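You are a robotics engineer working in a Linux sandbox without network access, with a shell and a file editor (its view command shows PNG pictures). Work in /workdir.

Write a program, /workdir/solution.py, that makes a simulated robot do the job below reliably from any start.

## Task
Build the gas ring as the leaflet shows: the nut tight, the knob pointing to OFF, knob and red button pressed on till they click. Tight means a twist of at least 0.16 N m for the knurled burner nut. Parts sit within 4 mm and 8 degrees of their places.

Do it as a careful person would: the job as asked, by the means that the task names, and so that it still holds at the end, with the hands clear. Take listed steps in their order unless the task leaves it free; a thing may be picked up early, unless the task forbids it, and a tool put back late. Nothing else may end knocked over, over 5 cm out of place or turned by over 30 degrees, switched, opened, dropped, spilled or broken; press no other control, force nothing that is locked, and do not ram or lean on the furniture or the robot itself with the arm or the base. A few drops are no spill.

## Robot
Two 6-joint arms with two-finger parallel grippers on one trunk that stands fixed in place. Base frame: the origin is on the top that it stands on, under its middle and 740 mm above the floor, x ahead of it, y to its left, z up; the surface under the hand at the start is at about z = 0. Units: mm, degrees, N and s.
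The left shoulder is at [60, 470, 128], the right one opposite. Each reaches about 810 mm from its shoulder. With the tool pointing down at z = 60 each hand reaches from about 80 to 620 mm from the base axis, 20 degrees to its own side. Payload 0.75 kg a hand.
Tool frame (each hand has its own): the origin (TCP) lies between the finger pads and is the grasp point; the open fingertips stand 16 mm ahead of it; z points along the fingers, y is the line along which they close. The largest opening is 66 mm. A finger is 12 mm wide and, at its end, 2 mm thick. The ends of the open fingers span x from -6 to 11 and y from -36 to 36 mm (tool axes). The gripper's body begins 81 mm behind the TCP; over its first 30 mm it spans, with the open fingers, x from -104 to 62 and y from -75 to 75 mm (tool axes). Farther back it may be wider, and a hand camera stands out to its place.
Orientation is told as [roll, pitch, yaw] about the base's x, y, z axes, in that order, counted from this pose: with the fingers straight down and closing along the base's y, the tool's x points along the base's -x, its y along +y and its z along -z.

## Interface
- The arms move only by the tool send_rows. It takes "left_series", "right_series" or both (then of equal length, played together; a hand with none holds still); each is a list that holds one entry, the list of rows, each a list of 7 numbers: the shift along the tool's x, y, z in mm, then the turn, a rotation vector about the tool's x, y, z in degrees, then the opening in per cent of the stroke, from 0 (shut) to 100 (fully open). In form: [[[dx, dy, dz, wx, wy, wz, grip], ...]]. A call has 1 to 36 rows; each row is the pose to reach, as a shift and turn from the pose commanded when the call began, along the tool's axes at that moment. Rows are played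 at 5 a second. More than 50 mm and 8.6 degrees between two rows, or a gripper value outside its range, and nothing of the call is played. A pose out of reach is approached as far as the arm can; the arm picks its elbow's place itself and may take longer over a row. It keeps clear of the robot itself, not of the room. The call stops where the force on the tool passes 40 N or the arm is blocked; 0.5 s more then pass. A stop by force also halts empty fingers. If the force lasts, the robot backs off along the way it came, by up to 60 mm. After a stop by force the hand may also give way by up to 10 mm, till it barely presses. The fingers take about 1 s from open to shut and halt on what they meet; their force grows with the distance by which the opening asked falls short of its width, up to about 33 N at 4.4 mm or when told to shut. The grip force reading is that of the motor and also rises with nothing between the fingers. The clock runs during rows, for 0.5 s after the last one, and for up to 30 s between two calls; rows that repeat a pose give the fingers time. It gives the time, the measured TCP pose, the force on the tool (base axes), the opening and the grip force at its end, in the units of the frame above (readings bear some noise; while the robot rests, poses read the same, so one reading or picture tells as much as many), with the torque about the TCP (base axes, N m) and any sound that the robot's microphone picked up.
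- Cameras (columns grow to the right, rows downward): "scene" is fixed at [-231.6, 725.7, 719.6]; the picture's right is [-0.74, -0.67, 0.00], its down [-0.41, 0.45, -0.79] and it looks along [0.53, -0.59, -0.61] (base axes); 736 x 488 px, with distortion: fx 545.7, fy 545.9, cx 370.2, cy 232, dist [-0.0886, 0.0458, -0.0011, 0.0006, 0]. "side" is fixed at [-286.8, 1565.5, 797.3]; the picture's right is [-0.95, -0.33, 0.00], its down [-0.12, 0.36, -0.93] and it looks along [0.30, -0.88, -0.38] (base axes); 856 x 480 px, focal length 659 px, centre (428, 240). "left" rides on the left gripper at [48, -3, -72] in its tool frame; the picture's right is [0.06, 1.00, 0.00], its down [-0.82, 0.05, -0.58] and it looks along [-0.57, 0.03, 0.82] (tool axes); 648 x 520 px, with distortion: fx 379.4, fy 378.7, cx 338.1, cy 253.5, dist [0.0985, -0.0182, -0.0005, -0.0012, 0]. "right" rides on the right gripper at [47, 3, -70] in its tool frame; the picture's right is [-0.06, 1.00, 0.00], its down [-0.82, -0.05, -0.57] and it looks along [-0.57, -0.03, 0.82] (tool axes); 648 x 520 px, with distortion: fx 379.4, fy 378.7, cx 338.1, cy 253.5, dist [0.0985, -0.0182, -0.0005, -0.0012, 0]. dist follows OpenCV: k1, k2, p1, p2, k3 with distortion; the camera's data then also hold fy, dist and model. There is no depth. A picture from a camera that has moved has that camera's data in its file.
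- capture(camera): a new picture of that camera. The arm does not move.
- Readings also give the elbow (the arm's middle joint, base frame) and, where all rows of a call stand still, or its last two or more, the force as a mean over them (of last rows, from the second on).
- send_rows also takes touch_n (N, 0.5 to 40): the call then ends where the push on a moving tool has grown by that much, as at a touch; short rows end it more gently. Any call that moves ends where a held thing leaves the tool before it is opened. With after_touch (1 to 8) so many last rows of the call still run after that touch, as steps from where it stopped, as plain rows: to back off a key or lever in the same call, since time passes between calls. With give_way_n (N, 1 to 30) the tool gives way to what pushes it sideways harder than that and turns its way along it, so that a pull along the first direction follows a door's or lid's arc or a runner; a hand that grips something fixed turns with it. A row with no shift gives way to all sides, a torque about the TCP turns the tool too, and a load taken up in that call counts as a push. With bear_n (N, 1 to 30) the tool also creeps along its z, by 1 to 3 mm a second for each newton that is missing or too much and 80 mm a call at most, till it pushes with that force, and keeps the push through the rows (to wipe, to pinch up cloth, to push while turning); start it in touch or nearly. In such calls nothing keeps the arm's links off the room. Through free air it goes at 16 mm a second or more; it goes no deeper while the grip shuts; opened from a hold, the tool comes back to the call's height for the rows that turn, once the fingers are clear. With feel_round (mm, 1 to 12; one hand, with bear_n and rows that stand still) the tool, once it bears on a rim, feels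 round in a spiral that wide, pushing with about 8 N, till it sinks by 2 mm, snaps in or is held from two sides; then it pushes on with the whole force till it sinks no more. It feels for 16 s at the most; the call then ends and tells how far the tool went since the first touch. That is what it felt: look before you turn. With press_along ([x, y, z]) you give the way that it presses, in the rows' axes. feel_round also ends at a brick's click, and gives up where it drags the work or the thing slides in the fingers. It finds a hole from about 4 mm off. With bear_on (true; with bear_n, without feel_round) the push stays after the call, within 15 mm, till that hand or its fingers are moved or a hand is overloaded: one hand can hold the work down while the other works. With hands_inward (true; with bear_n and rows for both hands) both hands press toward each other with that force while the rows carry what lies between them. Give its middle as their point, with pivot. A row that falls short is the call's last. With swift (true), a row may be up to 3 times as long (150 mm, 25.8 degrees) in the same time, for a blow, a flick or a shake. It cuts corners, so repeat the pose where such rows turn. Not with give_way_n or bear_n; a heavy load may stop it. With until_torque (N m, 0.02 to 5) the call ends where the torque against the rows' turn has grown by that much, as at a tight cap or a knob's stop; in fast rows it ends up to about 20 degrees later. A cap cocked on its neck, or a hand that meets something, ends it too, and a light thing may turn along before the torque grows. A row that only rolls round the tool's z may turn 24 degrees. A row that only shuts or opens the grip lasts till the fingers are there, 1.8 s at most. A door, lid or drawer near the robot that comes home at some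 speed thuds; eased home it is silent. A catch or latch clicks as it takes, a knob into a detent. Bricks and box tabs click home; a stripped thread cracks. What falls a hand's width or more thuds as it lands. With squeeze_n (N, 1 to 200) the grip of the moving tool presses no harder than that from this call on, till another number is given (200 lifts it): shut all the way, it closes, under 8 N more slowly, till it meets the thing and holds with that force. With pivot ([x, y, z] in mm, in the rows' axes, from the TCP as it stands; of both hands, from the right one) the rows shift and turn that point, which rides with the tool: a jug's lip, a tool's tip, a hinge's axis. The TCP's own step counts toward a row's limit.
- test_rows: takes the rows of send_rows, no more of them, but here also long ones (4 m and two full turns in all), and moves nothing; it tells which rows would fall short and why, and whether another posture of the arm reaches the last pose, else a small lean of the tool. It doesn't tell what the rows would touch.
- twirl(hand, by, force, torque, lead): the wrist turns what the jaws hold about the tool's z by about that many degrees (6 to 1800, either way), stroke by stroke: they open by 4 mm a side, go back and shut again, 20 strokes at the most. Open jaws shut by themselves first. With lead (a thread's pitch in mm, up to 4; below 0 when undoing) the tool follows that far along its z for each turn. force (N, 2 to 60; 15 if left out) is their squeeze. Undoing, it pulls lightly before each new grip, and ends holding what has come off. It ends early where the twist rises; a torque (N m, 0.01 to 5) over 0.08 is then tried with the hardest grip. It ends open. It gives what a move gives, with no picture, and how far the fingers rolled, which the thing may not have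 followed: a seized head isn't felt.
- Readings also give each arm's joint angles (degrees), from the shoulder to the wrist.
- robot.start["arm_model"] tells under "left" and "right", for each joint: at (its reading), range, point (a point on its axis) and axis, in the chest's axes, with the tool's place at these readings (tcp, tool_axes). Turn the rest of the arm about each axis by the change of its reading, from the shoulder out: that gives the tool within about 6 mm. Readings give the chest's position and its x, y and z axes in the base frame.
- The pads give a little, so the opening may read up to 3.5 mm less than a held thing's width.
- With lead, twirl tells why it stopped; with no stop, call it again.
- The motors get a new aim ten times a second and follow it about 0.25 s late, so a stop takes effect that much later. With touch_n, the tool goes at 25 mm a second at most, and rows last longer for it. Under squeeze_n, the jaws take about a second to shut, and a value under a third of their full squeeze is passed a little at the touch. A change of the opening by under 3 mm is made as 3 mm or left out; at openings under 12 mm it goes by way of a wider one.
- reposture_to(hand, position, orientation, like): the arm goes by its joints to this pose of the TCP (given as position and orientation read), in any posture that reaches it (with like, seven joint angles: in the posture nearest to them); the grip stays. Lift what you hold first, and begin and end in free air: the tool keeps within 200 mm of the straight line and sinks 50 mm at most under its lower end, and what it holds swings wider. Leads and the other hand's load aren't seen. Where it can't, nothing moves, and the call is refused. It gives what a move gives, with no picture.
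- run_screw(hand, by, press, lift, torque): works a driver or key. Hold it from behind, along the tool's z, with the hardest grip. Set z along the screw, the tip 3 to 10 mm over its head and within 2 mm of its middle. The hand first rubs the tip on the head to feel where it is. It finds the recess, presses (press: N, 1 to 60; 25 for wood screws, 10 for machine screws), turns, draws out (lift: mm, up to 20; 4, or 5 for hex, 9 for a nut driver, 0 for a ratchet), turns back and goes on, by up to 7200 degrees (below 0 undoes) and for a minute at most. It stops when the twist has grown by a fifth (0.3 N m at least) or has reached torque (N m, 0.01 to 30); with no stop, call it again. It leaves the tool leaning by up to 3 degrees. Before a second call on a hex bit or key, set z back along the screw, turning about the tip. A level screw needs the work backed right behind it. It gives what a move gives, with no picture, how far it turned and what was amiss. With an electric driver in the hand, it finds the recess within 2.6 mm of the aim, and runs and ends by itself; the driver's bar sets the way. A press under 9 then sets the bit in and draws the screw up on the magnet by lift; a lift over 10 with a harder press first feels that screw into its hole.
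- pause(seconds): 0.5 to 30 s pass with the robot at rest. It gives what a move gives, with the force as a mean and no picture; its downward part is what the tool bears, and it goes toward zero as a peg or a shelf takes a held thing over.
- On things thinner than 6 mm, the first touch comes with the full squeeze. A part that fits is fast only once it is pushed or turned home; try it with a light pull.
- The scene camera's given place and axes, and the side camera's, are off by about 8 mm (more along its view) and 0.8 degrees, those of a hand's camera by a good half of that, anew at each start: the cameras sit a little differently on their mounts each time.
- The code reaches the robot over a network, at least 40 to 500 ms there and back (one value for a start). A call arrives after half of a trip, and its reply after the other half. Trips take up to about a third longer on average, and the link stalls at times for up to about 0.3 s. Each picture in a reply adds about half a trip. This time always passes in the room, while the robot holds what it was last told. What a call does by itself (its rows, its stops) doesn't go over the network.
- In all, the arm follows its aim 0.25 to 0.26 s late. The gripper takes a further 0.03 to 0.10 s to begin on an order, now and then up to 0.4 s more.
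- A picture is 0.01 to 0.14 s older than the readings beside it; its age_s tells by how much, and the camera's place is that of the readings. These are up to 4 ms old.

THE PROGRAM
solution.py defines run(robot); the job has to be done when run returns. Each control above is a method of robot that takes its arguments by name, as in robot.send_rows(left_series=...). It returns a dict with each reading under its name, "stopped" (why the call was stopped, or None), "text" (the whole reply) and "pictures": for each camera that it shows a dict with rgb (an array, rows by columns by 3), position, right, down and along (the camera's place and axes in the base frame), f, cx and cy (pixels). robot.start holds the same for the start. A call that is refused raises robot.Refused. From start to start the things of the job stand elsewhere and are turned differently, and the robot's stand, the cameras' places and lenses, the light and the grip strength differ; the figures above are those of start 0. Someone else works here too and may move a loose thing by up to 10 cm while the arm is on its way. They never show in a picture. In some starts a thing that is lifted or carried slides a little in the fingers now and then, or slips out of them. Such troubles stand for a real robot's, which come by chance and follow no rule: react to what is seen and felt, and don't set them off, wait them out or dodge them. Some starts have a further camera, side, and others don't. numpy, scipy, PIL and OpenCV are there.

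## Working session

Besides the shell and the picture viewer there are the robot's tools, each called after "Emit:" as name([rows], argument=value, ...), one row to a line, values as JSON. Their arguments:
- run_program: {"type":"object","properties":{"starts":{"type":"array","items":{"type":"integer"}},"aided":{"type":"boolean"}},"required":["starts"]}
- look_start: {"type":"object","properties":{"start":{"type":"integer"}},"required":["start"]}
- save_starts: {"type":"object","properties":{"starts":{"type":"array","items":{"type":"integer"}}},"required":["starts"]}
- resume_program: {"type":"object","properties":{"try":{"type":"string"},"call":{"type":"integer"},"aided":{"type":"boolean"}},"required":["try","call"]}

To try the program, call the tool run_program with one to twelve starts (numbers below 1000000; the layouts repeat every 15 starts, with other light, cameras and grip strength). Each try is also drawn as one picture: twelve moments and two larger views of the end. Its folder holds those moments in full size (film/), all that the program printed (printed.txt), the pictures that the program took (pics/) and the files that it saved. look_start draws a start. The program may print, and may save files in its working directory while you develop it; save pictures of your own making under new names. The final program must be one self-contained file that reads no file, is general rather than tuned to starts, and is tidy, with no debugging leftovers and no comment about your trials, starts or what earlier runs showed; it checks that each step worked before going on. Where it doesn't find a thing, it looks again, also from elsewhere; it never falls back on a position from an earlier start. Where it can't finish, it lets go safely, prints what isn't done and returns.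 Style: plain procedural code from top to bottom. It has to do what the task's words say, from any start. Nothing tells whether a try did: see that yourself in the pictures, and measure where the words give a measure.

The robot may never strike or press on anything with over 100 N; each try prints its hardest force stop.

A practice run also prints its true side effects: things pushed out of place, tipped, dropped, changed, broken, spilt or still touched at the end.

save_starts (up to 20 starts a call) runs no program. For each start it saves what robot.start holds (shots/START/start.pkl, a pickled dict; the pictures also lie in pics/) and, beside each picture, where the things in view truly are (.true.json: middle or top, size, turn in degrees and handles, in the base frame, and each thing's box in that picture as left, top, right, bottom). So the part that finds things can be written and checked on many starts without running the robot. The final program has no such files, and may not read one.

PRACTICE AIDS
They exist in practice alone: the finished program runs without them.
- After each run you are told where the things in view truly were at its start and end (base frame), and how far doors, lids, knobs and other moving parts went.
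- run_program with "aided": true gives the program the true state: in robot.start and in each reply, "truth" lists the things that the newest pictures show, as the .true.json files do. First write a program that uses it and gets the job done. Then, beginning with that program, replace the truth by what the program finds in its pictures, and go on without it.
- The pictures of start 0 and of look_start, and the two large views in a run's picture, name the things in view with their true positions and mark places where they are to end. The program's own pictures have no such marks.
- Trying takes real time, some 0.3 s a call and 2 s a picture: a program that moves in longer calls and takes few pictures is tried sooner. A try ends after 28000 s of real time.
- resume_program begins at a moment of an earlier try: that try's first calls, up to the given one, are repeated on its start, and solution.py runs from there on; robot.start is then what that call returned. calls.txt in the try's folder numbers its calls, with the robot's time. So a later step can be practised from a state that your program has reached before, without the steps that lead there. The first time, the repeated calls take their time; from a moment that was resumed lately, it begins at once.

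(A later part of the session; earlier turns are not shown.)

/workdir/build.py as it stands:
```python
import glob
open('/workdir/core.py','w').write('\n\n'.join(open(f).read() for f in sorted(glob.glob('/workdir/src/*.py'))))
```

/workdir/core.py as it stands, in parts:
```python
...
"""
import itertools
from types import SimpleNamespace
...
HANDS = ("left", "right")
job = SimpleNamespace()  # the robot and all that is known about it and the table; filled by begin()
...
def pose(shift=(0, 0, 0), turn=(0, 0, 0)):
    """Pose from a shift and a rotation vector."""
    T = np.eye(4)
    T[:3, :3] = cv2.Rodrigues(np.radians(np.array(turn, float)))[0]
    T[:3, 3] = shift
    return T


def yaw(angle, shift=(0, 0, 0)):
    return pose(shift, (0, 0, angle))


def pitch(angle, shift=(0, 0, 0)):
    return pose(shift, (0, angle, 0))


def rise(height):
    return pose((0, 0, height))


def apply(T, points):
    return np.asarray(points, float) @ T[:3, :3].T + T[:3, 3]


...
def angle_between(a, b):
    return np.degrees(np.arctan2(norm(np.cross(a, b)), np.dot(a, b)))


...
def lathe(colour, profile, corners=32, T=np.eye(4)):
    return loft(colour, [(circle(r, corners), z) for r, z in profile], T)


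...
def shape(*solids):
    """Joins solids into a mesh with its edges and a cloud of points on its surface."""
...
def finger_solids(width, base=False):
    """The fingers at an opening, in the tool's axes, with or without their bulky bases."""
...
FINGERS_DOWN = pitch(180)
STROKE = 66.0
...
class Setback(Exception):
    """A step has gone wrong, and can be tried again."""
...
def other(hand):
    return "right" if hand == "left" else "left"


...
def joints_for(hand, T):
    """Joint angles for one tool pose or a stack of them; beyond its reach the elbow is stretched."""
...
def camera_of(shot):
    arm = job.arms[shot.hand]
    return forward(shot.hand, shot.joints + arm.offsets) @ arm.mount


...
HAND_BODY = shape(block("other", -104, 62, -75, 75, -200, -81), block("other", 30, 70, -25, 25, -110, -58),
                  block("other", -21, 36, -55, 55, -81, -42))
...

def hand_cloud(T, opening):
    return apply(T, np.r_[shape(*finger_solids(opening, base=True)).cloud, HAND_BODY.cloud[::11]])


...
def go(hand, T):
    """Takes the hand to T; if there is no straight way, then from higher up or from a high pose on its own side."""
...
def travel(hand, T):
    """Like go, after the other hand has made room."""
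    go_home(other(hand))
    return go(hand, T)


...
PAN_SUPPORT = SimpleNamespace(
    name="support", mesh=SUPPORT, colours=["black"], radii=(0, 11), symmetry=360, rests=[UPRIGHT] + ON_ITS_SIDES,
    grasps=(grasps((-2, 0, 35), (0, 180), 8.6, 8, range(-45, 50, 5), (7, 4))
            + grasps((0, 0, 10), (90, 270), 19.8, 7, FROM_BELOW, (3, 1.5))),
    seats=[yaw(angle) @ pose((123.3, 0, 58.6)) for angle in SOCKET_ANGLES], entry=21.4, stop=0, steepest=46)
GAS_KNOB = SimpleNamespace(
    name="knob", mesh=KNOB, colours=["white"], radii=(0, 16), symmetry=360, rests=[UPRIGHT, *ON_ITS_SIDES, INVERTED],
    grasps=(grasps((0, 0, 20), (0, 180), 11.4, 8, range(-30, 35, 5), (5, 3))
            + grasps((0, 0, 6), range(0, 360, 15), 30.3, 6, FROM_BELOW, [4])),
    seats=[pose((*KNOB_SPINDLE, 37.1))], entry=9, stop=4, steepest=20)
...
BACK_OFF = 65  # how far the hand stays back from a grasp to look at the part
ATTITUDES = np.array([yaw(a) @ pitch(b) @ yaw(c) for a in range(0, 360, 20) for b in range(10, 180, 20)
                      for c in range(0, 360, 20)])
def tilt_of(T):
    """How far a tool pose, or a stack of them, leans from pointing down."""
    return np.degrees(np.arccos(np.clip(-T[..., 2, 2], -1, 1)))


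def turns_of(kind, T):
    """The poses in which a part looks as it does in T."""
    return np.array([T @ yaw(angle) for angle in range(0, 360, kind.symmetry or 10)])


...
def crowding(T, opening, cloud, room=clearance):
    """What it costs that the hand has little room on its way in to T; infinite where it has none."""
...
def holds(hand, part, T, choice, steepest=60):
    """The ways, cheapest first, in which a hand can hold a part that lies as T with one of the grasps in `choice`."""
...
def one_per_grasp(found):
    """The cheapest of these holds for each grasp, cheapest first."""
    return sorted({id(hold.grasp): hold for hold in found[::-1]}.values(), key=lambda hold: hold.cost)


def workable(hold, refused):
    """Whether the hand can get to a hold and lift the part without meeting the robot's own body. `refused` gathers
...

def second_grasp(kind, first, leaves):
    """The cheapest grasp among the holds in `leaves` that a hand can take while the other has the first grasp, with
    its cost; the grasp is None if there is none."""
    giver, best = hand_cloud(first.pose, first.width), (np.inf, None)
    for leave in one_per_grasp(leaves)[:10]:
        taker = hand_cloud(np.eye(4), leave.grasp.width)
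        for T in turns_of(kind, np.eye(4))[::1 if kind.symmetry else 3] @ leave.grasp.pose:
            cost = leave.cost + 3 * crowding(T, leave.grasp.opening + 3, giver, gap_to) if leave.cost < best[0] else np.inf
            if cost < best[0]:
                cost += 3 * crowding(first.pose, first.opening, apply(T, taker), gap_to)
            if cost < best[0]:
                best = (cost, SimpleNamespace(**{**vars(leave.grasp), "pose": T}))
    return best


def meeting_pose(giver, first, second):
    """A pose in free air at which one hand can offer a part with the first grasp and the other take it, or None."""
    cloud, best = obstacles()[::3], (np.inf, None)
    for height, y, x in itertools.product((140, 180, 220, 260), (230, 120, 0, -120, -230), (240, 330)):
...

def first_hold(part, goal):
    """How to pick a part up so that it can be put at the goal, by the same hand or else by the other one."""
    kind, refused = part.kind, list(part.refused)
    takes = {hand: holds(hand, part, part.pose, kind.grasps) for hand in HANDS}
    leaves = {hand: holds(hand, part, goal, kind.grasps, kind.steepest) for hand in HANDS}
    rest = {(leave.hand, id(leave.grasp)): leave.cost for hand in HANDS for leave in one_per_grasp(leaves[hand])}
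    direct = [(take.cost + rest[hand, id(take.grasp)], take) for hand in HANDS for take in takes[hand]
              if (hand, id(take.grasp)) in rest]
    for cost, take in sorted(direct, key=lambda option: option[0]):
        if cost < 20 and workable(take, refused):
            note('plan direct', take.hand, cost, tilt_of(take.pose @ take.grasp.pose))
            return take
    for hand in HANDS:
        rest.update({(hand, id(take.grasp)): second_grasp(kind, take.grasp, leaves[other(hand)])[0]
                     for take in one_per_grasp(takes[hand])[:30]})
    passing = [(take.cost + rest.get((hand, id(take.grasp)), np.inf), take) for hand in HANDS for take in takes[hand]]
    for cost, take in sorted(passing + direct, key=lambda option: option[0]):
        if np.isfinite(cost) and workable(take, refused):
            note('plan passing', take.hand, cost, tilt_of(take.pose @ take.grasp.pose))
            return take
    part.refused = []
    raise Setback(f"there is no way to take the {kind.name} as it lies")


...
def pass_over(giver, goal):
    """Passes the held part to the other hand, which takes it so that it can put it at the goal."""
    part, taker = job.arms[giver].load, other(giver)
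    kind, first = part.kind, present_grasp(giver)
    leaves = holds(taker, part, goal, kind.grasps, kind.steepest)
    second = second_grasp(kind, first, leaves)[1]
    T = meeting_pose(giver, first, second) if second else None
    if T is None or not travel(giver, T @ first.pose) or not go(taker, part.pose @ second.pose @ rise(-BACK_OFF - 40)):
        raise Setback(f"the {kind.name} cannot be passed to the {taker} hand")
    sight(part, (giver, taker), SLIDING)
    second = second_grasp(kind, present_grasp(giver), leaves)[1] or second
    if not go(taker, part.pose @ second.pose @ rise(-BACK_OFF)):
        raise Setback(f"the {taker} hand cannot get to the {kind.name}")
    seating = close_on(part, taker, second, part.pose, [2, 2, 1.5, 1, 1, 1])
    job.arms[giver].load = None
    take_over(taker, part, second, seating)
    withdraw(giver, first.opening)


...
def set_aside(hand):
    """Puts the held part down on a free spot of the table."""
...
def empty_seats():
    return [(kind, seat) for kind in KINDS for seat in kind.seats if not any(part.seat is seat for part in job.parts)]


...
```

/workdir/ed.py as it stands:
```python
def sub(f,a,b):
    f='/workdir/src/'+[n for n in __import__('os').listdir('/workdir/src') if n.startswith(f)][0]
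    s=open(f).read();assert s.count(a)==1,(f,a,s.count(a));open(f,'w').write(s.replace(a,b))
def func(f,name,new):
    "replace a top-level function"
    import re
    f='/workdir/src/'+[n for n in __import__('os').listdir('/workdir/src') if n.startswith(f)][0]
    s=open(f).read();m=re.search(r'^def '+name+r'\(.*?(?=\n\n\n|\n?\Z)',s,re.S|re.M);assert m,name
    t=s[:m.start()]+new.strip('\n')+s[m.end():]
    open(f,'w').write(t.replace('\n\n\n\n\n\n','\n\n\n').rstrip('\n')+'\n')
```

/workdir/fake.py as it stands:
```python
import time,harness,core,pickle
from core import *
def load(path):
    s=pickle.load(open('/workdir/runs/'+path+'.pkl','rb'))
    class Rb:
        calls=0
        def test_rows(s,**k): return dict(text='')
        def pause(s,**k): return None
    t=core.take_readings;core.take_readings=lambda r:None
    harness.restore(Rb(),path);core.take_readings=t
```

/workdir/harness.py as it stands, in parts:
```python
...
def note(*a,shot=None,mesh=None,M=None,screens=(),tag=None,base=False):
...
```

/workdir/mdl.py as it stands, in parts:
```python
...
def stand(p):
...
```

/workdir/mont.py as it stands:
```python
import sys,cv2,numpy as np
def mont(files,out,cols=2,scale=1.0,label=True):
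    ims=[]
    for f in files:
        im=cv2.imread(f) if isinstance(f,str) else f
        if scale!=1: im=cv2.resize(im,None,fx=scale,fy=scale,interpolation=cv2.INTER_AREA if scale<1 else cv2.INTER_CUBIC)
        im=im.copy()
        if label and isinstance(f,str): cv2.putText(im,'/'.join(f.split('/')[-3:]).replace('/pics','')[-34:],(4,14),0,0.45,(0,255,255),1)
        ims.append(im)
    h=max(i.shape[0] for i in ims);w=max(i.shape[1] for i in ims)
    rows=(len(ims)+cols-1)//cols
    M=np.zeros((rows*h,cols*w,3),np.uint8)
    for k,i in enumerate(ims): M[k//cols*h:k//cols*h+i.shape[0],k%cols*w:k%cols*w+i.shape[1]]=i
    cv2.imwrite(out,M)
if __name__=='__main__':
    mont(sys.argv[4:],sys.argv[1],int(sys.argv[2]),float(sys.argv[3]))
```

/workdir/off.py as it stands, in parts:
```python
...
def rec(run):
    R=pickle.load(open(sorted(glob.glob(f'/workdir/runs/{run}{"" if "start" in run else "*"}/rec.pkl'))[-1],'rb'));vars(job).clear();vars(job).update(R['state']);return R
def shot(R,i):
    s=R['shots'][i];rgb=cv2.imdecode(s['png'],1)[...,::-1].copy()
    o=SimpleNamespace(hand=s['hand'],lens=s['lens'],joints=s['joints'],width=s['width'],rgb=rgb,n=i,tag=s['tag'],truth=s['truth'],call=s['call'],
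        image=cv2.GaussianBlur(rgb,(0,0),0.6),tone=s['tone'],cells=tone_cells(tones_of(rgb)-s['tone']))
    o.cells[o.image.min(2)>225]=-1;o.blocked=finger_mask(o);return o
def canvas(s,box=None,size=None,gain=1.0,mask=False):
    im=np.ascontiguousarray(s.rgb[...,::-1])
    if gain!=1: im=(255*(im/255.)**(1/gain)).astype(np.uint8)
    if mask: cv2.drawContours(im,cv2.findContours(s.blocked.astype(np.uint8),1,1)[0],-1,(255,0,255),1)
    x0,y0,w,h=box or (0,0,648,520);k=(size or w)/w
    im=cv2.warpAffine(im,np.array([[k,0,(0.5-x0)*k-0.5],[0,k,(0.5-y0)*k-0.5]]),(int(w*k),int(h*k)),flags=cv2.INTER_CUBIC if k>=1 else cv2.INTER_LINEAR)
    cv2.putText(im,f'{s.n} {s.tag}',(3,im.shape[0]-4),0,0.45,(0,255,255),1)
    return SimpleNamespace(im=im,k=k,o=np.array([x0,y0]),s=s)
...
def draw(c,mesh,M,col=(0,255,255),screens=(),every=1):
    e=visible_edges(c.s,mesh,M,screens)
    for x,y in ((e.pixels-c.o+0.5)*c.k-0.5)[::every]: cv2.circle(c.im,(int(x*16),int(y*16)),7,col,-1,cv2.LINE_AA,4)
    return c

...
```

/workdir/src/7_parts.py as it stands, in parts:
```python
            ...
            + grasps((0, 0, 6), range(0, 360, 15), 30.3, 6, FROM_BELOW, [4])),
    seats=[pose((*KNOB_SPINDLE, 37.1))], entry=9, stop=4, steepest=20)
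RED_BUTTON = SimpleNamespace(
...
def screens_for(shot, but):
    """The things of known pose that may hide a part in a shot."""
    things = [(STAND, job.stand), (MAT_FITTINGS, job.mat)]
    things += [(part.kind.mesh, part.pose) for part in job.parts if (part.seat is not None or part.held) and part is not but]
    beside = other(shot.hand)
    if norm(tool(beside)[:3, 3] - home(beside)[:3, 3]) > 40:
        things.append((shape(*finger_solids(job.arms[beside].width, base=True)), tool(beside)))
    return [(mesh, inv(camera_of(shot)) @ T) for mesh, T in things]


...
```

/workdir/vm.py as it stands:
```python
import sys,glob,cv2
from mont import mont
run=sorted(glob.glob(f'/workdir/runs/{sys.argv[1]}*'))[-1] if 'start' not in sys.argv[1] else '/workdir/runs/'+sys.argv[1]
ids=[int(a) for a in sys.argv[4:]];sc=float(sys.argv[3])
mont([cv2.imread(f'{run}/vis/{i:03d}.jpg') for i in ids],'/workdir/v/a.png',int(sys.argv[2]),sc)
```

```bash
cd /workdir; export OMP_NUM_THREADS=1; python - <<'E'
from ed import *
func('7','grasps','''
def grasps(centre, spins, width, gap, tilts, beyond=(5, 2.5), ahead=3.0, cost=0.0):
    """Ways to hold a part about a centre: the fingers close across `width`, along the part's y turned by a spin, and
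    are tilted about that line; their tips reach `beyond` the centre. Shallow grasps cost more."""
    return [SimpleNamespace(pose=yaw(spin, centre) @ pitch(tilt) @ FINGERS_DOWN @ pose((-ahead, 0, reach - 16)),
                            width=width, opening=min(width + 2 * gap, STROKE), cost=cost + (beyond[0] - reach) / 3)
            for spin in spins for tilt in tilts for reach in beyond]
''')
sub('7','''            + grasps((0, 0, 10), (90, 270)''','''            + grasps((-45, 0, 38), (0, 180), 8.6, 8, range(-40, 50, 10), [6], cost=8)
            + grasps((0, 0, 10), (90, 270)''')
sub('7','''            + grasps((0, 0, 6), range(0, 360, 15)''','''            + grasps((0, 0, 7), range(0, 360, 20), 30.3, 6, range(-30, 35, 10), [3], cost=2)
            + grasps((0, 0, 6), range(0, 360, 15)''')
E
python build.py; cat > t22.py <<'E'
from fake import *
for path,K in (('027_start20/ck_11',GAS_KNOB),('027_start28/ck_11',GAS_KNOB),('027_start16/ck_8',PAN_SUPPORT)):
    load(path);part=next(p for p in job.parts if p.kind is K and p.seat is None);seat=empty_seats()[0][1];goal=job.stand@seat
    t=time.time();h=first_hold(part,goal);print([g is h.grasp for g in K.grasps].index(True),joints_for(h.hand,h.pose@h.grasp.pose).round(),time.time()-t)
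    if K is PAN_SUPPORT:
        c,g=second_grasp(K,h.grasp,holds(other(h.hand),part,goal,K.grasps,K.steepest));T=meeting_pose(h.hand,h.grasp,g)
        print(c,h.grasp.pose,g.pose,'angle',angle_between(g.pose[:3,2],h.grasp.pose[:3,2]),None if T is None else (T[:3,3],joints_for(h.hand,T@h.grasp.pose).round(),joints_for(other(h.hand),T@g.pose).round()))
E
python t22.py
python - <<'E'
import pickle
r=pickle.load(open('runs/027_start20/rec.pkl','rb'))
n=0
for c,nm,kw,rep in r['log']:
    if nm=='test_rows' and 'short' in rep['text'] and c>765 and n<3: print(c,rep['text'][:500]);n+=1
print([(c,nm) for c,nm,kw,rep in r['log'] if 762<c<772])
E
```

```text
[0] plan direct left 0.93 15.01
18 [-23. -20. 153.  14.  57.  36.] 0.9130401611328125
[0] plan direct left 4.86 1.90
174 [-28. -29. 158.  -1.  49. -91.] 0.8505330085754395
766 left hand would fall short: row 22, 23 (row 22: the arm would meet the robot's body; short by 44.0 mm and 0.0 degrees; another posture of the arm reaches the last pose)
773 left hand would fall short: row 22, 23 (row 22: the arm would meet the robot's body; short by 44.0 mm and 0.0 degrees; another posture of the arm reaches the last pose)
780 left hand would fall short: row 22, 23 (row 22: the arm would meet the robot's body; short by 44.0 mm and 0.0 degrees; another posture of the arm reaches the last pose)
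[(763, 'test_rows'), (764, 'send_rows'), (766, 'test_rows'), (767, 'test_rows'), (768, 'send_rows'), (770, 'test_rows'), (771, 'send_rows')]Traceback (most recent call last):
  File "/workdir/t22.py", line 4, in <module>
    t=time.time();h=first_hold(part,goal);print([g is h.grasp for g in K.grasps].index(True),joints_for(h.hand,h.pose@h.grasp.pose).round(),time.time()-t)
                    ~~~~~~~~~~^^^^^^^^^^^
  File "/workdir/core.py", line 1345, in first_hold
    raise Setback(f"there is no way to take the {kind.name} as it lies")
core.Setback: there is no way to take the support as it lies
```

```bash
cd /workdir; export OMP_NUM_THREADS=1; python - <<'E'
from ed import *
func('8','second_grasp','''
def second_grasp(kind, first, leaves):
    """The cheapest grasp among the holds in `leaves` that a hand can take while the other has the first grasp, with
    its cost; the grasp is None if there is none."""
    giver, best = hand_cloud(first.pose, first.width), (ROUNDABOUT, None)
    turns = turns_of(kind, np.eye(4))[::1 if kind.symmetry else 3]
    options = [(leave, T) for leave in one_per_grasp(leaves) for T in turns @ leave.grasp.pose
               if T[:3, 2] @ first.pose[:3, 2] < 0.4]
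    for leave, T in options[:120]:
        cost = leave.cost
        if cost < best[0]:
            cost += 3 * crowding(T, leave.grasp.opening + 3, giver, gap_to)
        if cost < best[0]:
            cost += 3 * crowding(first.pose, first.opening, hand_cloud(T, leave.grasp.width), gap_to)
        if cost < best[0]:
            best = (cost, SimpleNamespace(**{**vars(leave.grasp), "pose": T}))
    return best
''')
sub('8','ATTITUDES = ','ROUNDABOUT = 100  # the cost of a grasp from which the part has to be put down and taken anew\nATTITUDES = ')
func('8','first_hold','''
def first_hold(part, goal):
    """How to pick a part up so that it can be put at the goal: by the same hand, else by the other one, else at all."""
    kind, refused = part.kind, list(part.refused)
    takes = {hand: holds(hand, part, part.pose, kind.grasps) for hand in HANDS}
    leaves = {hand: holds(hand, part, goal, kind.grasps, kind.steepest) for hand in HANDS}
    rest = {(leave.hand, id(leave.grasp)): leave.cost for hand in HANDS for leave in one_per_grasp(leaves[hand])}
    for most in (20, np.inf):
        options = [(take.cost + rest.get((hand, id(take.grasp)), ROUNDABOUT), take) for hand in HANDS for take in takes[hand]]
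        for cost, take in sorted(options, key=lambda option: option[0]):
            if cost < most and workable(take, refused):
                note('plan', most, take.hand, cost, tilt_of(take.pose @ take.grasp.pose))
                return take
        for take in one_per_grasp(takes["left"])[:100] + one_per_grasp(takes["right"])[:100]:
            key = (take.hand, id(take.grasp))
            rest[key] = min(rest.get(key, np.inf), 10 + second_grasp(kind, take.grasp, leaves[other(take.hand)])[0])
    part.refused = []
    raise Setback(f"there is no way to take the {kind.name} as it lies")
''')
func('5','hand_cloud','''
@functools.cache
def fingers(width):
    return shape(*finger_solids(width, base=True))


def hand_cloud(T, opening):
    return apply(T, np.r_[fingers(round(opening)).cloud, HAND_BODY.cloud[::11]])
''')
sub('1','import itertools','import functools\nimport itertools')
sub('7','shape(*finger_solids(job.arms[beside].width, base=True))','fingers(round(job.arms[beside].width, 1))')
s=open('src/7_parts.py').read().replace('entry=9, stop=4, steepest=20','entry=9, stop=4, steepest=32');open('src/7_parts.py','w').write(s)
sub('9','''    if T is None or not travel(giver, T @ first.pose) or not go(taker, part.pose @ second.pose @ rise(-BACK_OFF - 40)):
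        raise''','''    if T is None or not travel(giver, T @ first.pose) or not go(taker, part.pose @ second.pose @ rise(-BACK_OFF - 40)):
        set_aside(giver)
        raise''')
E
python build.py; python t22.py; grep -h -A12 "plan passing" runs/027_start{20,21,22}/log.txt | grep -v "head pan" | cut -c1-200 | head -70
```

```text
[0] plan 20 left 0.93 15.01
18 [-23. -20. 153.  14.  57.  36.] 0.9366271495819092
[0] plan 20 left 4.86 1.90
174 [-28. -29. 158.  -1.  49. -91.] 0.9295785427093506
[0] plan inf right 22.41 41.59
93 [ 48.   1. 138. -73.  30. -71.] 0.44317030906677246
1.5861955760861122 [[  0.77  -0.     0.64 -53.73]
 [ -0.    -1.    -0.     0.  ]
 [  0.64   0.    -0.77  43.73]
 [  0.     0.     0.     1.  ]] [[ 0.87 -0.   -0.5  -0.1 ]
 [-0.   -1.    0.   -0.  ]
 [-0.5   0.   -0.87 44.29]
 [ 0.    0.    0.    1.  ]] angle 70.0 (array([ 240., -120.,  140.]), array([ 42.,  -3., 105.,  31.,  73.,  94.]), array([-77.,  26.,  70.,  15.,  46., -23.]))
[333] plan passing right 1.41 5.38
[337]#79 before grip [-1.2 -1.3 1.2 -0. -0.1 -1.3] 0.65 0.83
[340]#80 before grip [-0.6 -0.1 -0.1 0. -1.4 -0.4] 0.49 0.81
[343] grip 29.40 [-0.14 0.24 -0.47 -0.24 0. -0.03]
[352] sight [81, 82] [ 0.6 -0. -0.9 0. 8. 0. ] [ 0.47 -0.09 -0.91] [0.56 0.85] [404 87] miss
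      truth 313 -114 148 yaw 37.0 tilt 53 | mine [ 312.7 -115.2  147.2] 126.9 56.5
[355]#83 before grip [-1.8 1.6 2.5 0.8 1. 0.4] 0.88 0.60
[359]#84 before grip [-0.8 0.7 0.1 0.7 1.2 0.3] 0.90 0.50
[362] grip 29.10 [ 0.03 -0.35 -0.29 -0.07 0.06 0.13]
[377] sight [85, 86] [-0.1 -0.03 0.18 0.1 0.18 -0.03] [-0.3 0.2 1. ] [-0.3 -0.5 1.3 -0.1 -0. 0.2] [0.86 0.75 0.87 0.88] [151 85 193 195] miss [ 0.6 -0.7 39.1 -0.3 0.2 -0. ]
      truth 368 20 107 yaw 163.0 tilt 1 | mine [366.7  20.5 109.2] -80.3 0.4
[381] sight [87, 88] [-0.12 -0.07 0.33 -0.26 0.06 0. ] [-0.1 -0.1 1.3] [-0.2 0.2 1.2 -0.1 0.1 -0.2] [0.86 0.82 0.76 0.87] [151 83 187 194] miss [ 0.2 -0.6 22.4 0.4 -0. -0. ]
      truth 367 20 90 yaw 164.0 tilt 1 | mine [366.   20.6  92.2] -80.1 0.3
--
[501] plan passing right 16.75 13.85
[504]#115 before grip [-1.1 -0. -0.1 -0. 0.7 0.6] 0.56 0.74
[507]#116 before grip [-0.72 0.37 0.98 -0.06 -0.51 0.19] 0.68 0.69
   [510 send_rows] right hand out of reach, approached as far as the arm can: row 3 (row 3: the arm would meet the robot's body; short by 3.0 mm and 0.0 degrees)
[510] grip 66.00 [0.1 1. 3.5 0.1 0.2 0.1]
Setback: the fingers have not closed on the head.
[515] renewed right [-0.16 -0.31 -0.34 0.09 -0.17 -0.08] 924.60
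[521]#117 inspect head [ 165.5 -433.5 15.7] 92.58 0.73 0.80
[521]#118 inspect head [ 165.5 -433.5 15.7] 92.58 0.73 0.80
      truth 181 -432 15 yaw -92.0 tilt 90 | mine [ 180.4 -433.    14.9] 158.5 92.6
[523] plan passing right 16.83 16.62
[526]#119 before grip [ 0.1 -0.3 -1.3 0. 0. 1.2] 0.60 0.66
[529]#120 before grip [-1.3 -0.2 1.8 -0. -0.4 0.2] 0.62 0.75
   [531 send_rows] right hand out of reach, approached as far as the arm can: row 1 (row 1: the arm would meet the robot's body; short by 4.0 mm and 0.0 degrees)
[531] grip 66.00 [ 0.2 -1.2 3.6 -0. 0.2 0.1]
Setback: the fingers have not closed on the head.
[536] renewed right [ 0.07 -0.51 -0.54 -0.08 0.33 0.25] 954.90
[542]#121 inspect head [ 165.6 -433.8 15.7] 93.96 0.75 0.81
[542]#122 inspect head [ 165.6 -433.8 15.7] 93.96 0.75 0.81
      truth 181 -432 15 yaw -92.0 tilt 90 | mine [ 180.5 -433.1   14.5] 170.5 94.0
[545] plan passing right 20.36 30.63
[549]#123 before grip [-0.2 0.1 -0.2 -0. -1.9 0. ] 0.80 0.47
[552]#124 before grip [ 0. 0.3 -0.6 -0.1 -1.5 -0.1] 0.93 0.53
[555] grip 29.10 [ 0.1 -1.2 0.2 -0.2 0.3 0.1]
[567] sight [125, 126] [ 0.8 -0.4 5.5 0. 6.9 -0. ] [ 0.05 0.29 -0.62] [0.91 0.54] [171 111] miss
      truth 329 -104 150 yaw 81.0 tilt 11 | mine [ 328.2 -105.8  148. ] -99.4 23.8
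[570]#127 before grip [-0.2 0.3 1.8 -0.1 -0.1 0.1] 0.52 0.60
[573]#128 before grip [ 0.19 0.75 -0.31 -0.03 0.19 -0.14] 0.44 0.51
[576] grip 35.50 [ 0.08 -0.27 -0.67 0.1 -0.11 -0.03]
Setback: the fingers have not closed on the head.
[600]#129 inspect head [ 309.6 -220.7 8.6] 1.36 0.95 0.76
[600]#130 inspect head [ 309.6 -220.7 8.6] 1.36 0.95 0.76
      truth 308 -218 25 yaw 81.0 tilt 0 | mine [ 307.4 -219.2   25.6] 3.6 1.4
--
[427] plan passing right 0.99 0.79
[430]#101 before grip [ 0.18 -0.24 -0.27 0.06 0.27 0.04] 0.84 0.93
[433]#102 before grip [-0.05 0.56 -0.12 -0.34 0.08 -0.2 ] 0.70 0.93
[436] grip 29.10 [-0.39 0.17 -0.23 -0.16 0.28 0.14]
[446] sight [103, 104] [ 0.5 -0.1 -0.2 -0.5 -1.1 0. ] [-0.74 -0.48 -0.16] [0.57 1. ] [395 88] miss
      truth 339 -104 180 yaw 170.0 tilt 89 | mine [ 336.3 -102.3  179.4] 169.4 89.6
[449]#105 before grip [ 1.5 1. 0.6 -0.2 0. 0.1] 0.92 0.26
[453]#106 before grip [ 0.55 -0.14 0.11 -0.08 -0.02 0.29] 0.91 0.23
[458] grip 29.10 [-0.16 -0.71 0.38 -0.14 -0.2 0.17]
[473] sight [107, 108] [-0.3 0.1 1. -0.2 -0.2 0.2] [ 0.39 -0.36 0.73] [ 0.19 0.52 -0.3 -0.03 0.11 -0.06] [0.87 0.8 0.79 0.73] [167 85 134 115] miss [ 0. -0.5 41.7 0.4 0.2 0. ]
      truth 293 40 109 yaw -137.0 tilt 1 | mine [292.2  40.  110.5] -93.9 0.1
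[476] sight [109, 110] [-0.05 0.06 0.17 -0.56 -0.25 -0.02] [0.4 0.02 0.54] [-0.09 0.15 0.06 -0.05 0. -0.04] [0.95 0.77 0.74 0.63] [165 78 97 114] miss [ 0.1 0. 21.5 0.6 -0.4 0. ]
      truth 293 40 89 yaw -137.0 tilt 1 | mine [291.9  40.6  90.7] -93.9 0.7
--
[917] plan passing left 0.45 16.63
[921]#225 before grip [-0.4 0.13 0.14 -0.01 -0.24 0.4 ] 0.95 0.92
[924]#226 before grip [ 0. -0.17 -0.27 0.07 0.6 0.15] 0.96 0.96
[927] grip 17.00 [-0.45 -0.42 0.63 0.06 0.15 0.05]
[937] sight [227, 228] [-0.07 0.09 0.25 -0.01 -0.36 -0.06] [-0.37 0.31 0.17] [0.95 1. ] [112 66] miss
      truth 331 114 180 yaw 110.0 tilt 52 | mine [328.9 114.6 180.3] 79.5 50.7
[940]#229 before grip [ 0.59 -0.62 0.22 0.71 -0.23 -0.14] 0.93 0.84
[945]#230 before grip [ 0.06 0.05 0.34 0.52 -0.07 0.01] 0.93 0.81
```

```bash
cd /workdir; export OMP_NUM_THREADS=1; grep -m1 -B32 "checkpoint 1 " runs/027_start28/log.txt | cut -c1-215; python vm.py 027_start28 2 1.0 34 35 38 39
```

```text
[115] sight [32, 33] [ 0.5 0.4 2.4 -3.5 0.2 -0. ] [-0.76 -0.36 -0.13] [-1.6 -1.3 -0.8 -0.1 -0.1 -0.2] [0.36 0.36 0.56 0.71] [183 571 176 500] miss [ 3.7 2.1 51.9 -2.7 0.4 0. ]
      truth 285 32 118 yaw -12.0 tilt 2 | mine [282.1  36.5 121.1] 77.7 2.8
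[119] sight [34, 35] [ 1.5 -0.2 -1. -0.4 0. -0. ] [-0.3 0.02 0.08] [ 0.34 0.27 -0.18 -0.02 0.06 -0.25] [0.4 0.45 0.51 0.65] [167 651 173 318] miss [ 1.5 0.9 31.4 3. -1.1 -0. ]
      truth 281 30 100 yaw -12.0 tilt 5 | mine [280.1  34.2 101.2] 77.8 3.2
[121] over [ 0.2 -0.1 24. 0.1 -0.1 -0. ] F [-3.6 5.5 -2.2] w 2.40
[122] mouth [ 0.6 -0.4 18.2 -0. -0. 0.3] F [-1. 0.4 3.5] w 2.40
[123] down [ 0.5 -1. 4.6 -0.1 -0.1 0.2] F [-1.1 2.3 12.8] w 3.20
[124] borne [ 0.2 -0.7 4.6 -0.1 -0. 0.2] F [-1.5 3.5 10.5] w 3.20
[126] sight [36, 37] [-0.1 -0. 2.8 -3. -1.9 0.1] [-0.08 0.98 0.92] [-0. 0.8 1.4 0.1 -0.2 0.1] [0.37 0.29 0.55 0.7 ] [186 590 189 305] miss [-0.5 -2. 2.8 -2.3 2.7 -0.1]
      truth 280 30 82 yaw -12.0 tilt 6 | mine [278.8  33.3  74.2] 77.9 3.3
[132] sight [38, 39] [-3.3 -0.5 -1.2 -5. 1.8 0.4] [0.24 0.69 0.62] [ 0.2 -0.4 0.42 0.07 -0.05 0.17] [0.46 0.41 0.51 0.54] [315 564 688 739] miss [-3.9 -1.7 5.1 -7.5 1.9 -0. ]
      truth 280 30 82 yaw -12.0 tilt 6 | mine [275.7  34.5  75.4] 77.3 7.7
Setback: the drip ring is not seen to sit in its place.
[136] renewed left [-0.12 -0.68 -0.75 0.03 0.8 -0.13] 198.20
[143]#40 inspect drip ring [275.3 27.9 70. ] 7.37 0.54 0.64
[143]#41 inspect drip ring [275.3 27.9 70. ] 7.37 0.54 0.64
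      truth 280 30 82 yaw -12.0 tilt 6 | mine [279.5  31.2  82.8] 78.8 7.4
[143] plan direct left 0.09 7.37
[147]#42 before grip [-0.62 -0.31 0.66 0.08 0.9 -0.39] 0.70 0.58
[152]#43 before grip [-0.14 0.07 0.48 -0.58 0.37 -0.06] 0.64 0.70
[155] grip 2.40 [ 0.6 1.8 -1.1 0.5 0.2 -0.2]
[164] sight [44, 45] [ 1.9 0.2 0.4 -0.6 -0. -0. ] [-0.34 -0.2 0.62] [-0.1 -0.3 0.5 0.03 -0.04 -0.08] [0.59 0.4 0.52 0.7 ] [174 594 188 505] miss [ 2. -0.7 50.7 -0.5 0.3 -0. ]
      truth 280 30 119 yaw -12.0 tilt 1 | mine [281.2  33.7 121.2] 77.5 0.5
[167] sight [46, 47] [ 0.05 0.26 0.15 -0.26 -0.16 0.03] [-0.66 -0.07 0.65] [-0.3 -0.17 0.53 -0.02 -0.06 -0.08] [0.63 0.38 0.51 0.71] [176 641 176 329] miss [ 0.7 -0.2 33.4 0.5 0.2 0. ]
      truth 279 30 102 yaw -12.0 tilt 2 | mine [279.6  33.8 103.9] 77.6 0.5
[172] over [-0.4 -0.6 25.6 -0. -0.1 0. ] F [ 1. -1.3 -3.7] w 2.40
[173] mouth [ 0.3 -0.2 16.8 -0.3 0.1 -0.2] F [-0.6 0.2 0.5] w 2.40
[174] down [ 1.5 0.4 1.8 -0.4 0.1 -0.3] F [0.8 2. 3.3] w 2.40
[176] sight [48, 49] [ 0.09 -0.02 -0.75 -0.62 -0.19 0.11] [-0.1 1.3 1.1] [ 0. 0.9 1.5 0. -0.2 -0.1] [0.54 0.42 0.47 0.73] [175 584 208 321] miss [ 1.4 -0.3 2. -0.8 0.4 -0. ]
      truth 279 31 74 yaw -13.0 tilt 2 | mine [280.4  34.9  73.4] 77.2 0.8
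[182] sight [50, 51] [-0.4 0.7 1.2 -1.8 -0.5 -0.2] [-0.37 -0.19 0.51] [ 0.01 -0.84 0.08 0.09 -0.07 0.27] [0.54 0.43 0.51 0.59] [360 609 674 750] miss [ 0.5 -0.5 2.2 -2.5 1.2 -0. ]
      truth 279 33 70 yaw -13.0 tilt 0 | mine [279.8  34.3  72.2] 77.4 2.7
checkpoint 1 call 182
```

View /workdir/v/a.png

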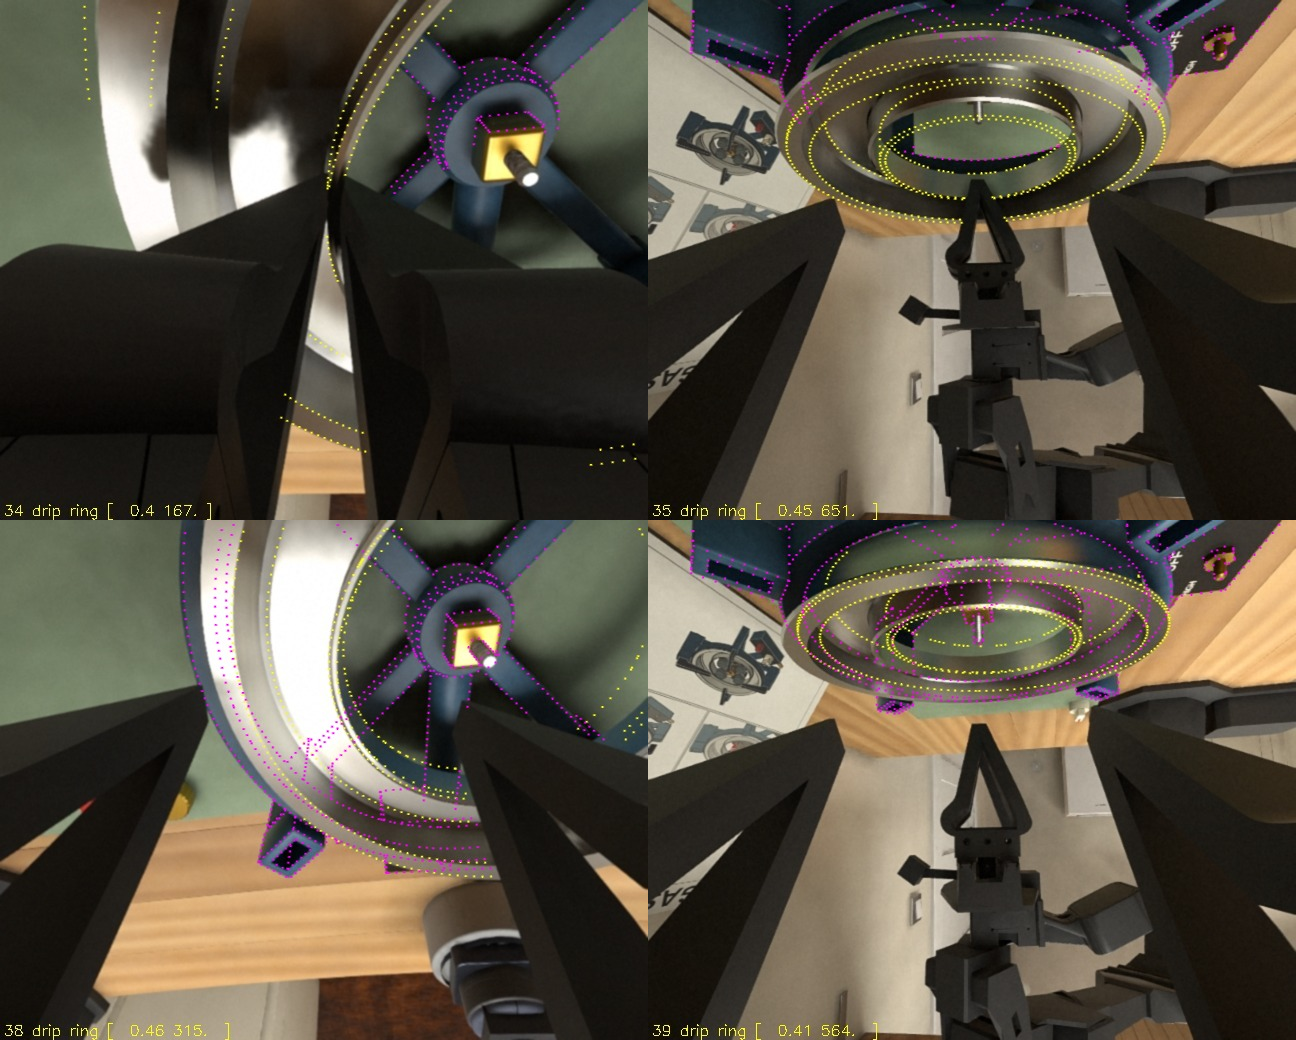

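```bash
cd /workdir; export OMP_NUM_THREADS=1; cat > t23.py <<'E'
from off import *
R=rec('027_start28');out=[]
for i,b in ((45,(110,0,420,250)),(51,(110,0,420,250)),(41,(100,0,440,330)),(42,(0,0,648,486))):
    s=shot(R,i);out.append(canvas(s,b,800,1.6).im[:600])
mont(out,'v/a.png',2)
E
python t23.py
```

```text
(no output)
```

View /workdir/v/a.png

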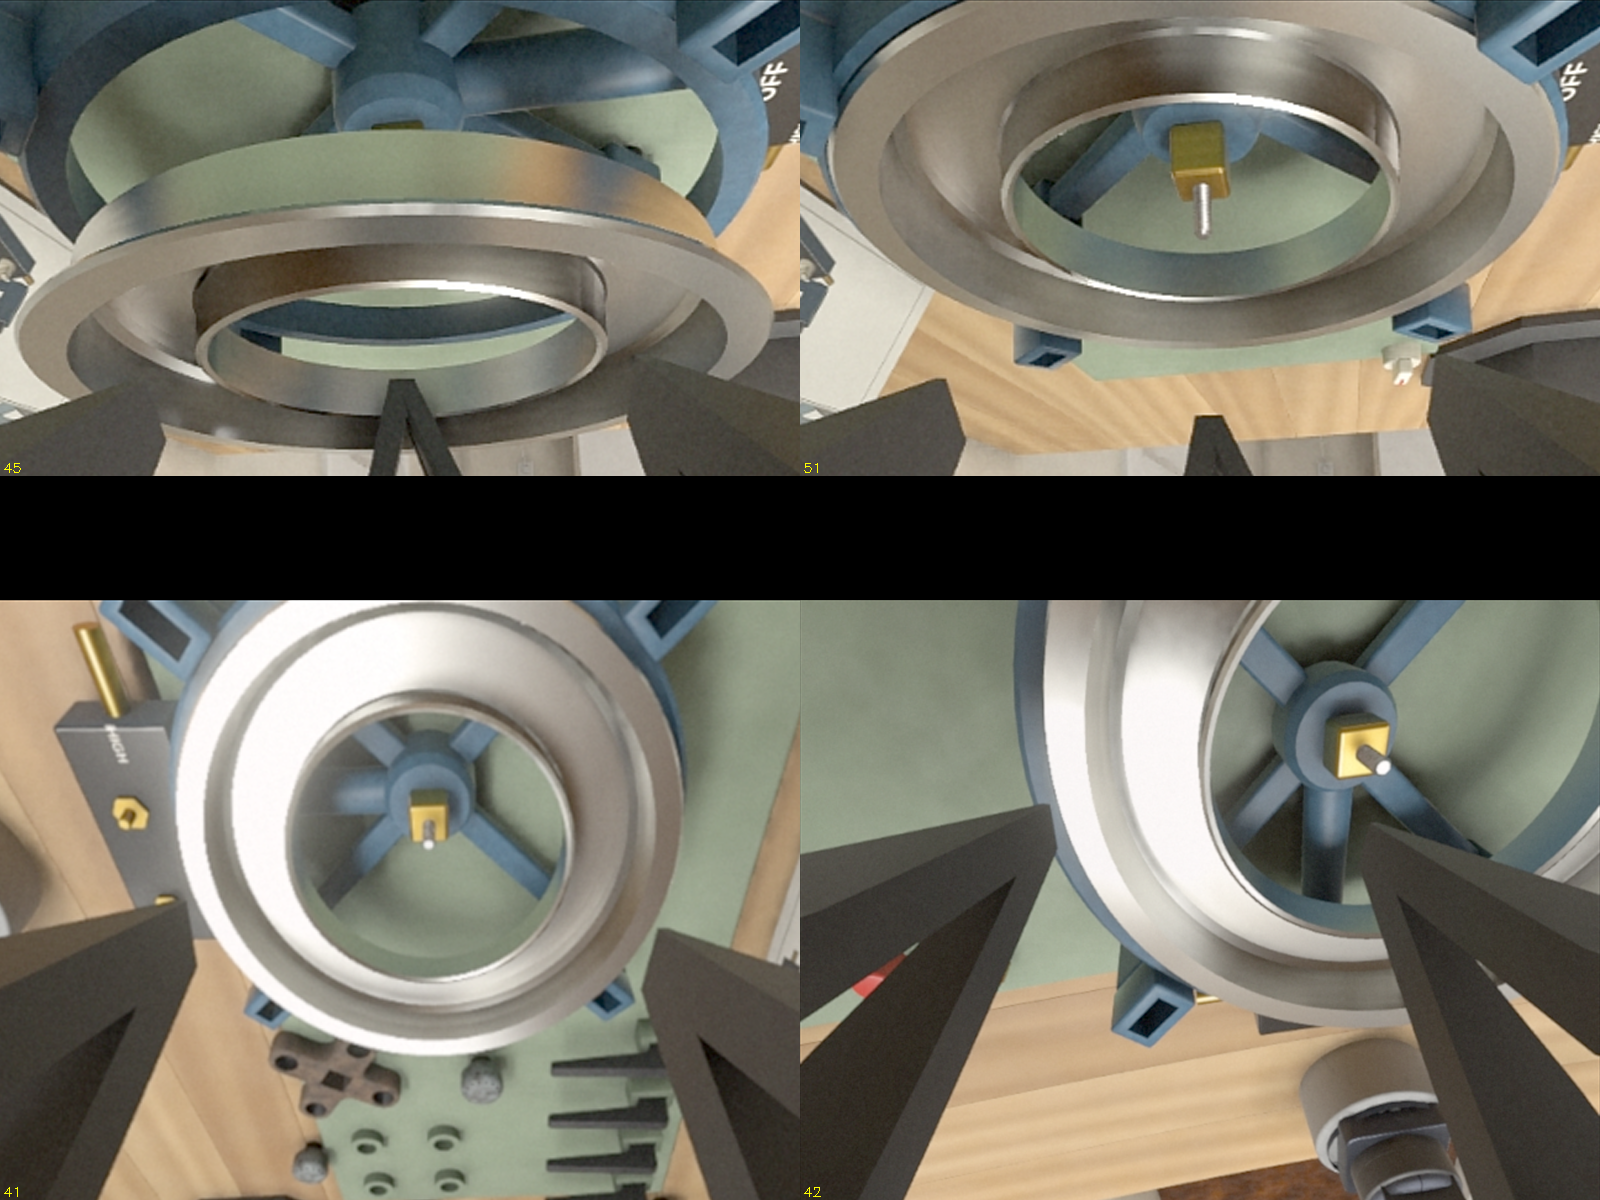

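```bash
cd /workdir; export OMP_NUM_THREADS=1; cat > t24.py <<'E'
from pf import *
R=rec('027_start28');R0=R
import pickle
job.mat=pickle.load(open('runs/027_start28/ck_0.pkl','rb'))['mat']
W=job.mat@pose((-307,-20,-8))
def make(p):
    ri,rj,hi,ro,h,t,rw,rb,rt,rf,zf,zi=p
    return shape(lathe("steel",[(ri,0),(rb,0),(rw,h-t),(ro,h-t),(ro,h),(rt,h),(rf,zf),(rj,zi),(rj,hi),(ri,hi),(ri,0)],72))
p0=[56,59,20,104,26,2.5,95,95,92.5,92,5,3]
groups=[]
for ids in ((28,29),(44,45),(46,47),(48,49),(50,51),(42,),(52,),(56,57)):
    ss=[shot(R,i) for i in ids];t=[t for t in ss[-1].truth if t['name']=='steel drip ring']
    print(ids,[(x['centre'],x['tilt']) for x in t])
    if t and t[0]['tilt']<3: groups.append((pose(apply(W,t[0]['centre'])-(0,0,13)),ss))
# hough map on the groups that lie level
out=[]
for T,ss in groups:
  for s in ss:
    g=cv2.GaussianBlur(s.rgb.astype(np.float32)**0.6,(0,0),0.8);G=np.sqrt((cv2.Sobel(g,5,1,0)**2+cv2.Sobel(g,5,0,1)**2).sum(2))
    M=inv(camera_of(s))@T;c=canvas(s,None,648,1.5);draw(c,make(p0),M,(0,255,0));out.append(c.im)
mont([out[i] for i in (0,1,2,3,8,9)],'v/a.png',2)
E
python t24.py
```

```text
(28, 29) [([342.0, 285.0, 21.0], 0)]
(44, 45) [([280.0, 30.0, 119.0], 1)]
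(46, 47) [([279.0, 30.0, 102.0], 2)]
(48, 49) [([279.0, 31.0, 74.0], 2)]
(50, 51) [([279.0, 33.0, 70.0], 0)]
(42,) [([280.0, 30.0, 82.0], 6)]
(52,) [([279.0, 33.0, 70.0], 0)]
(56, 57) [([279.0, 33.0, 70.0], 0)]
```

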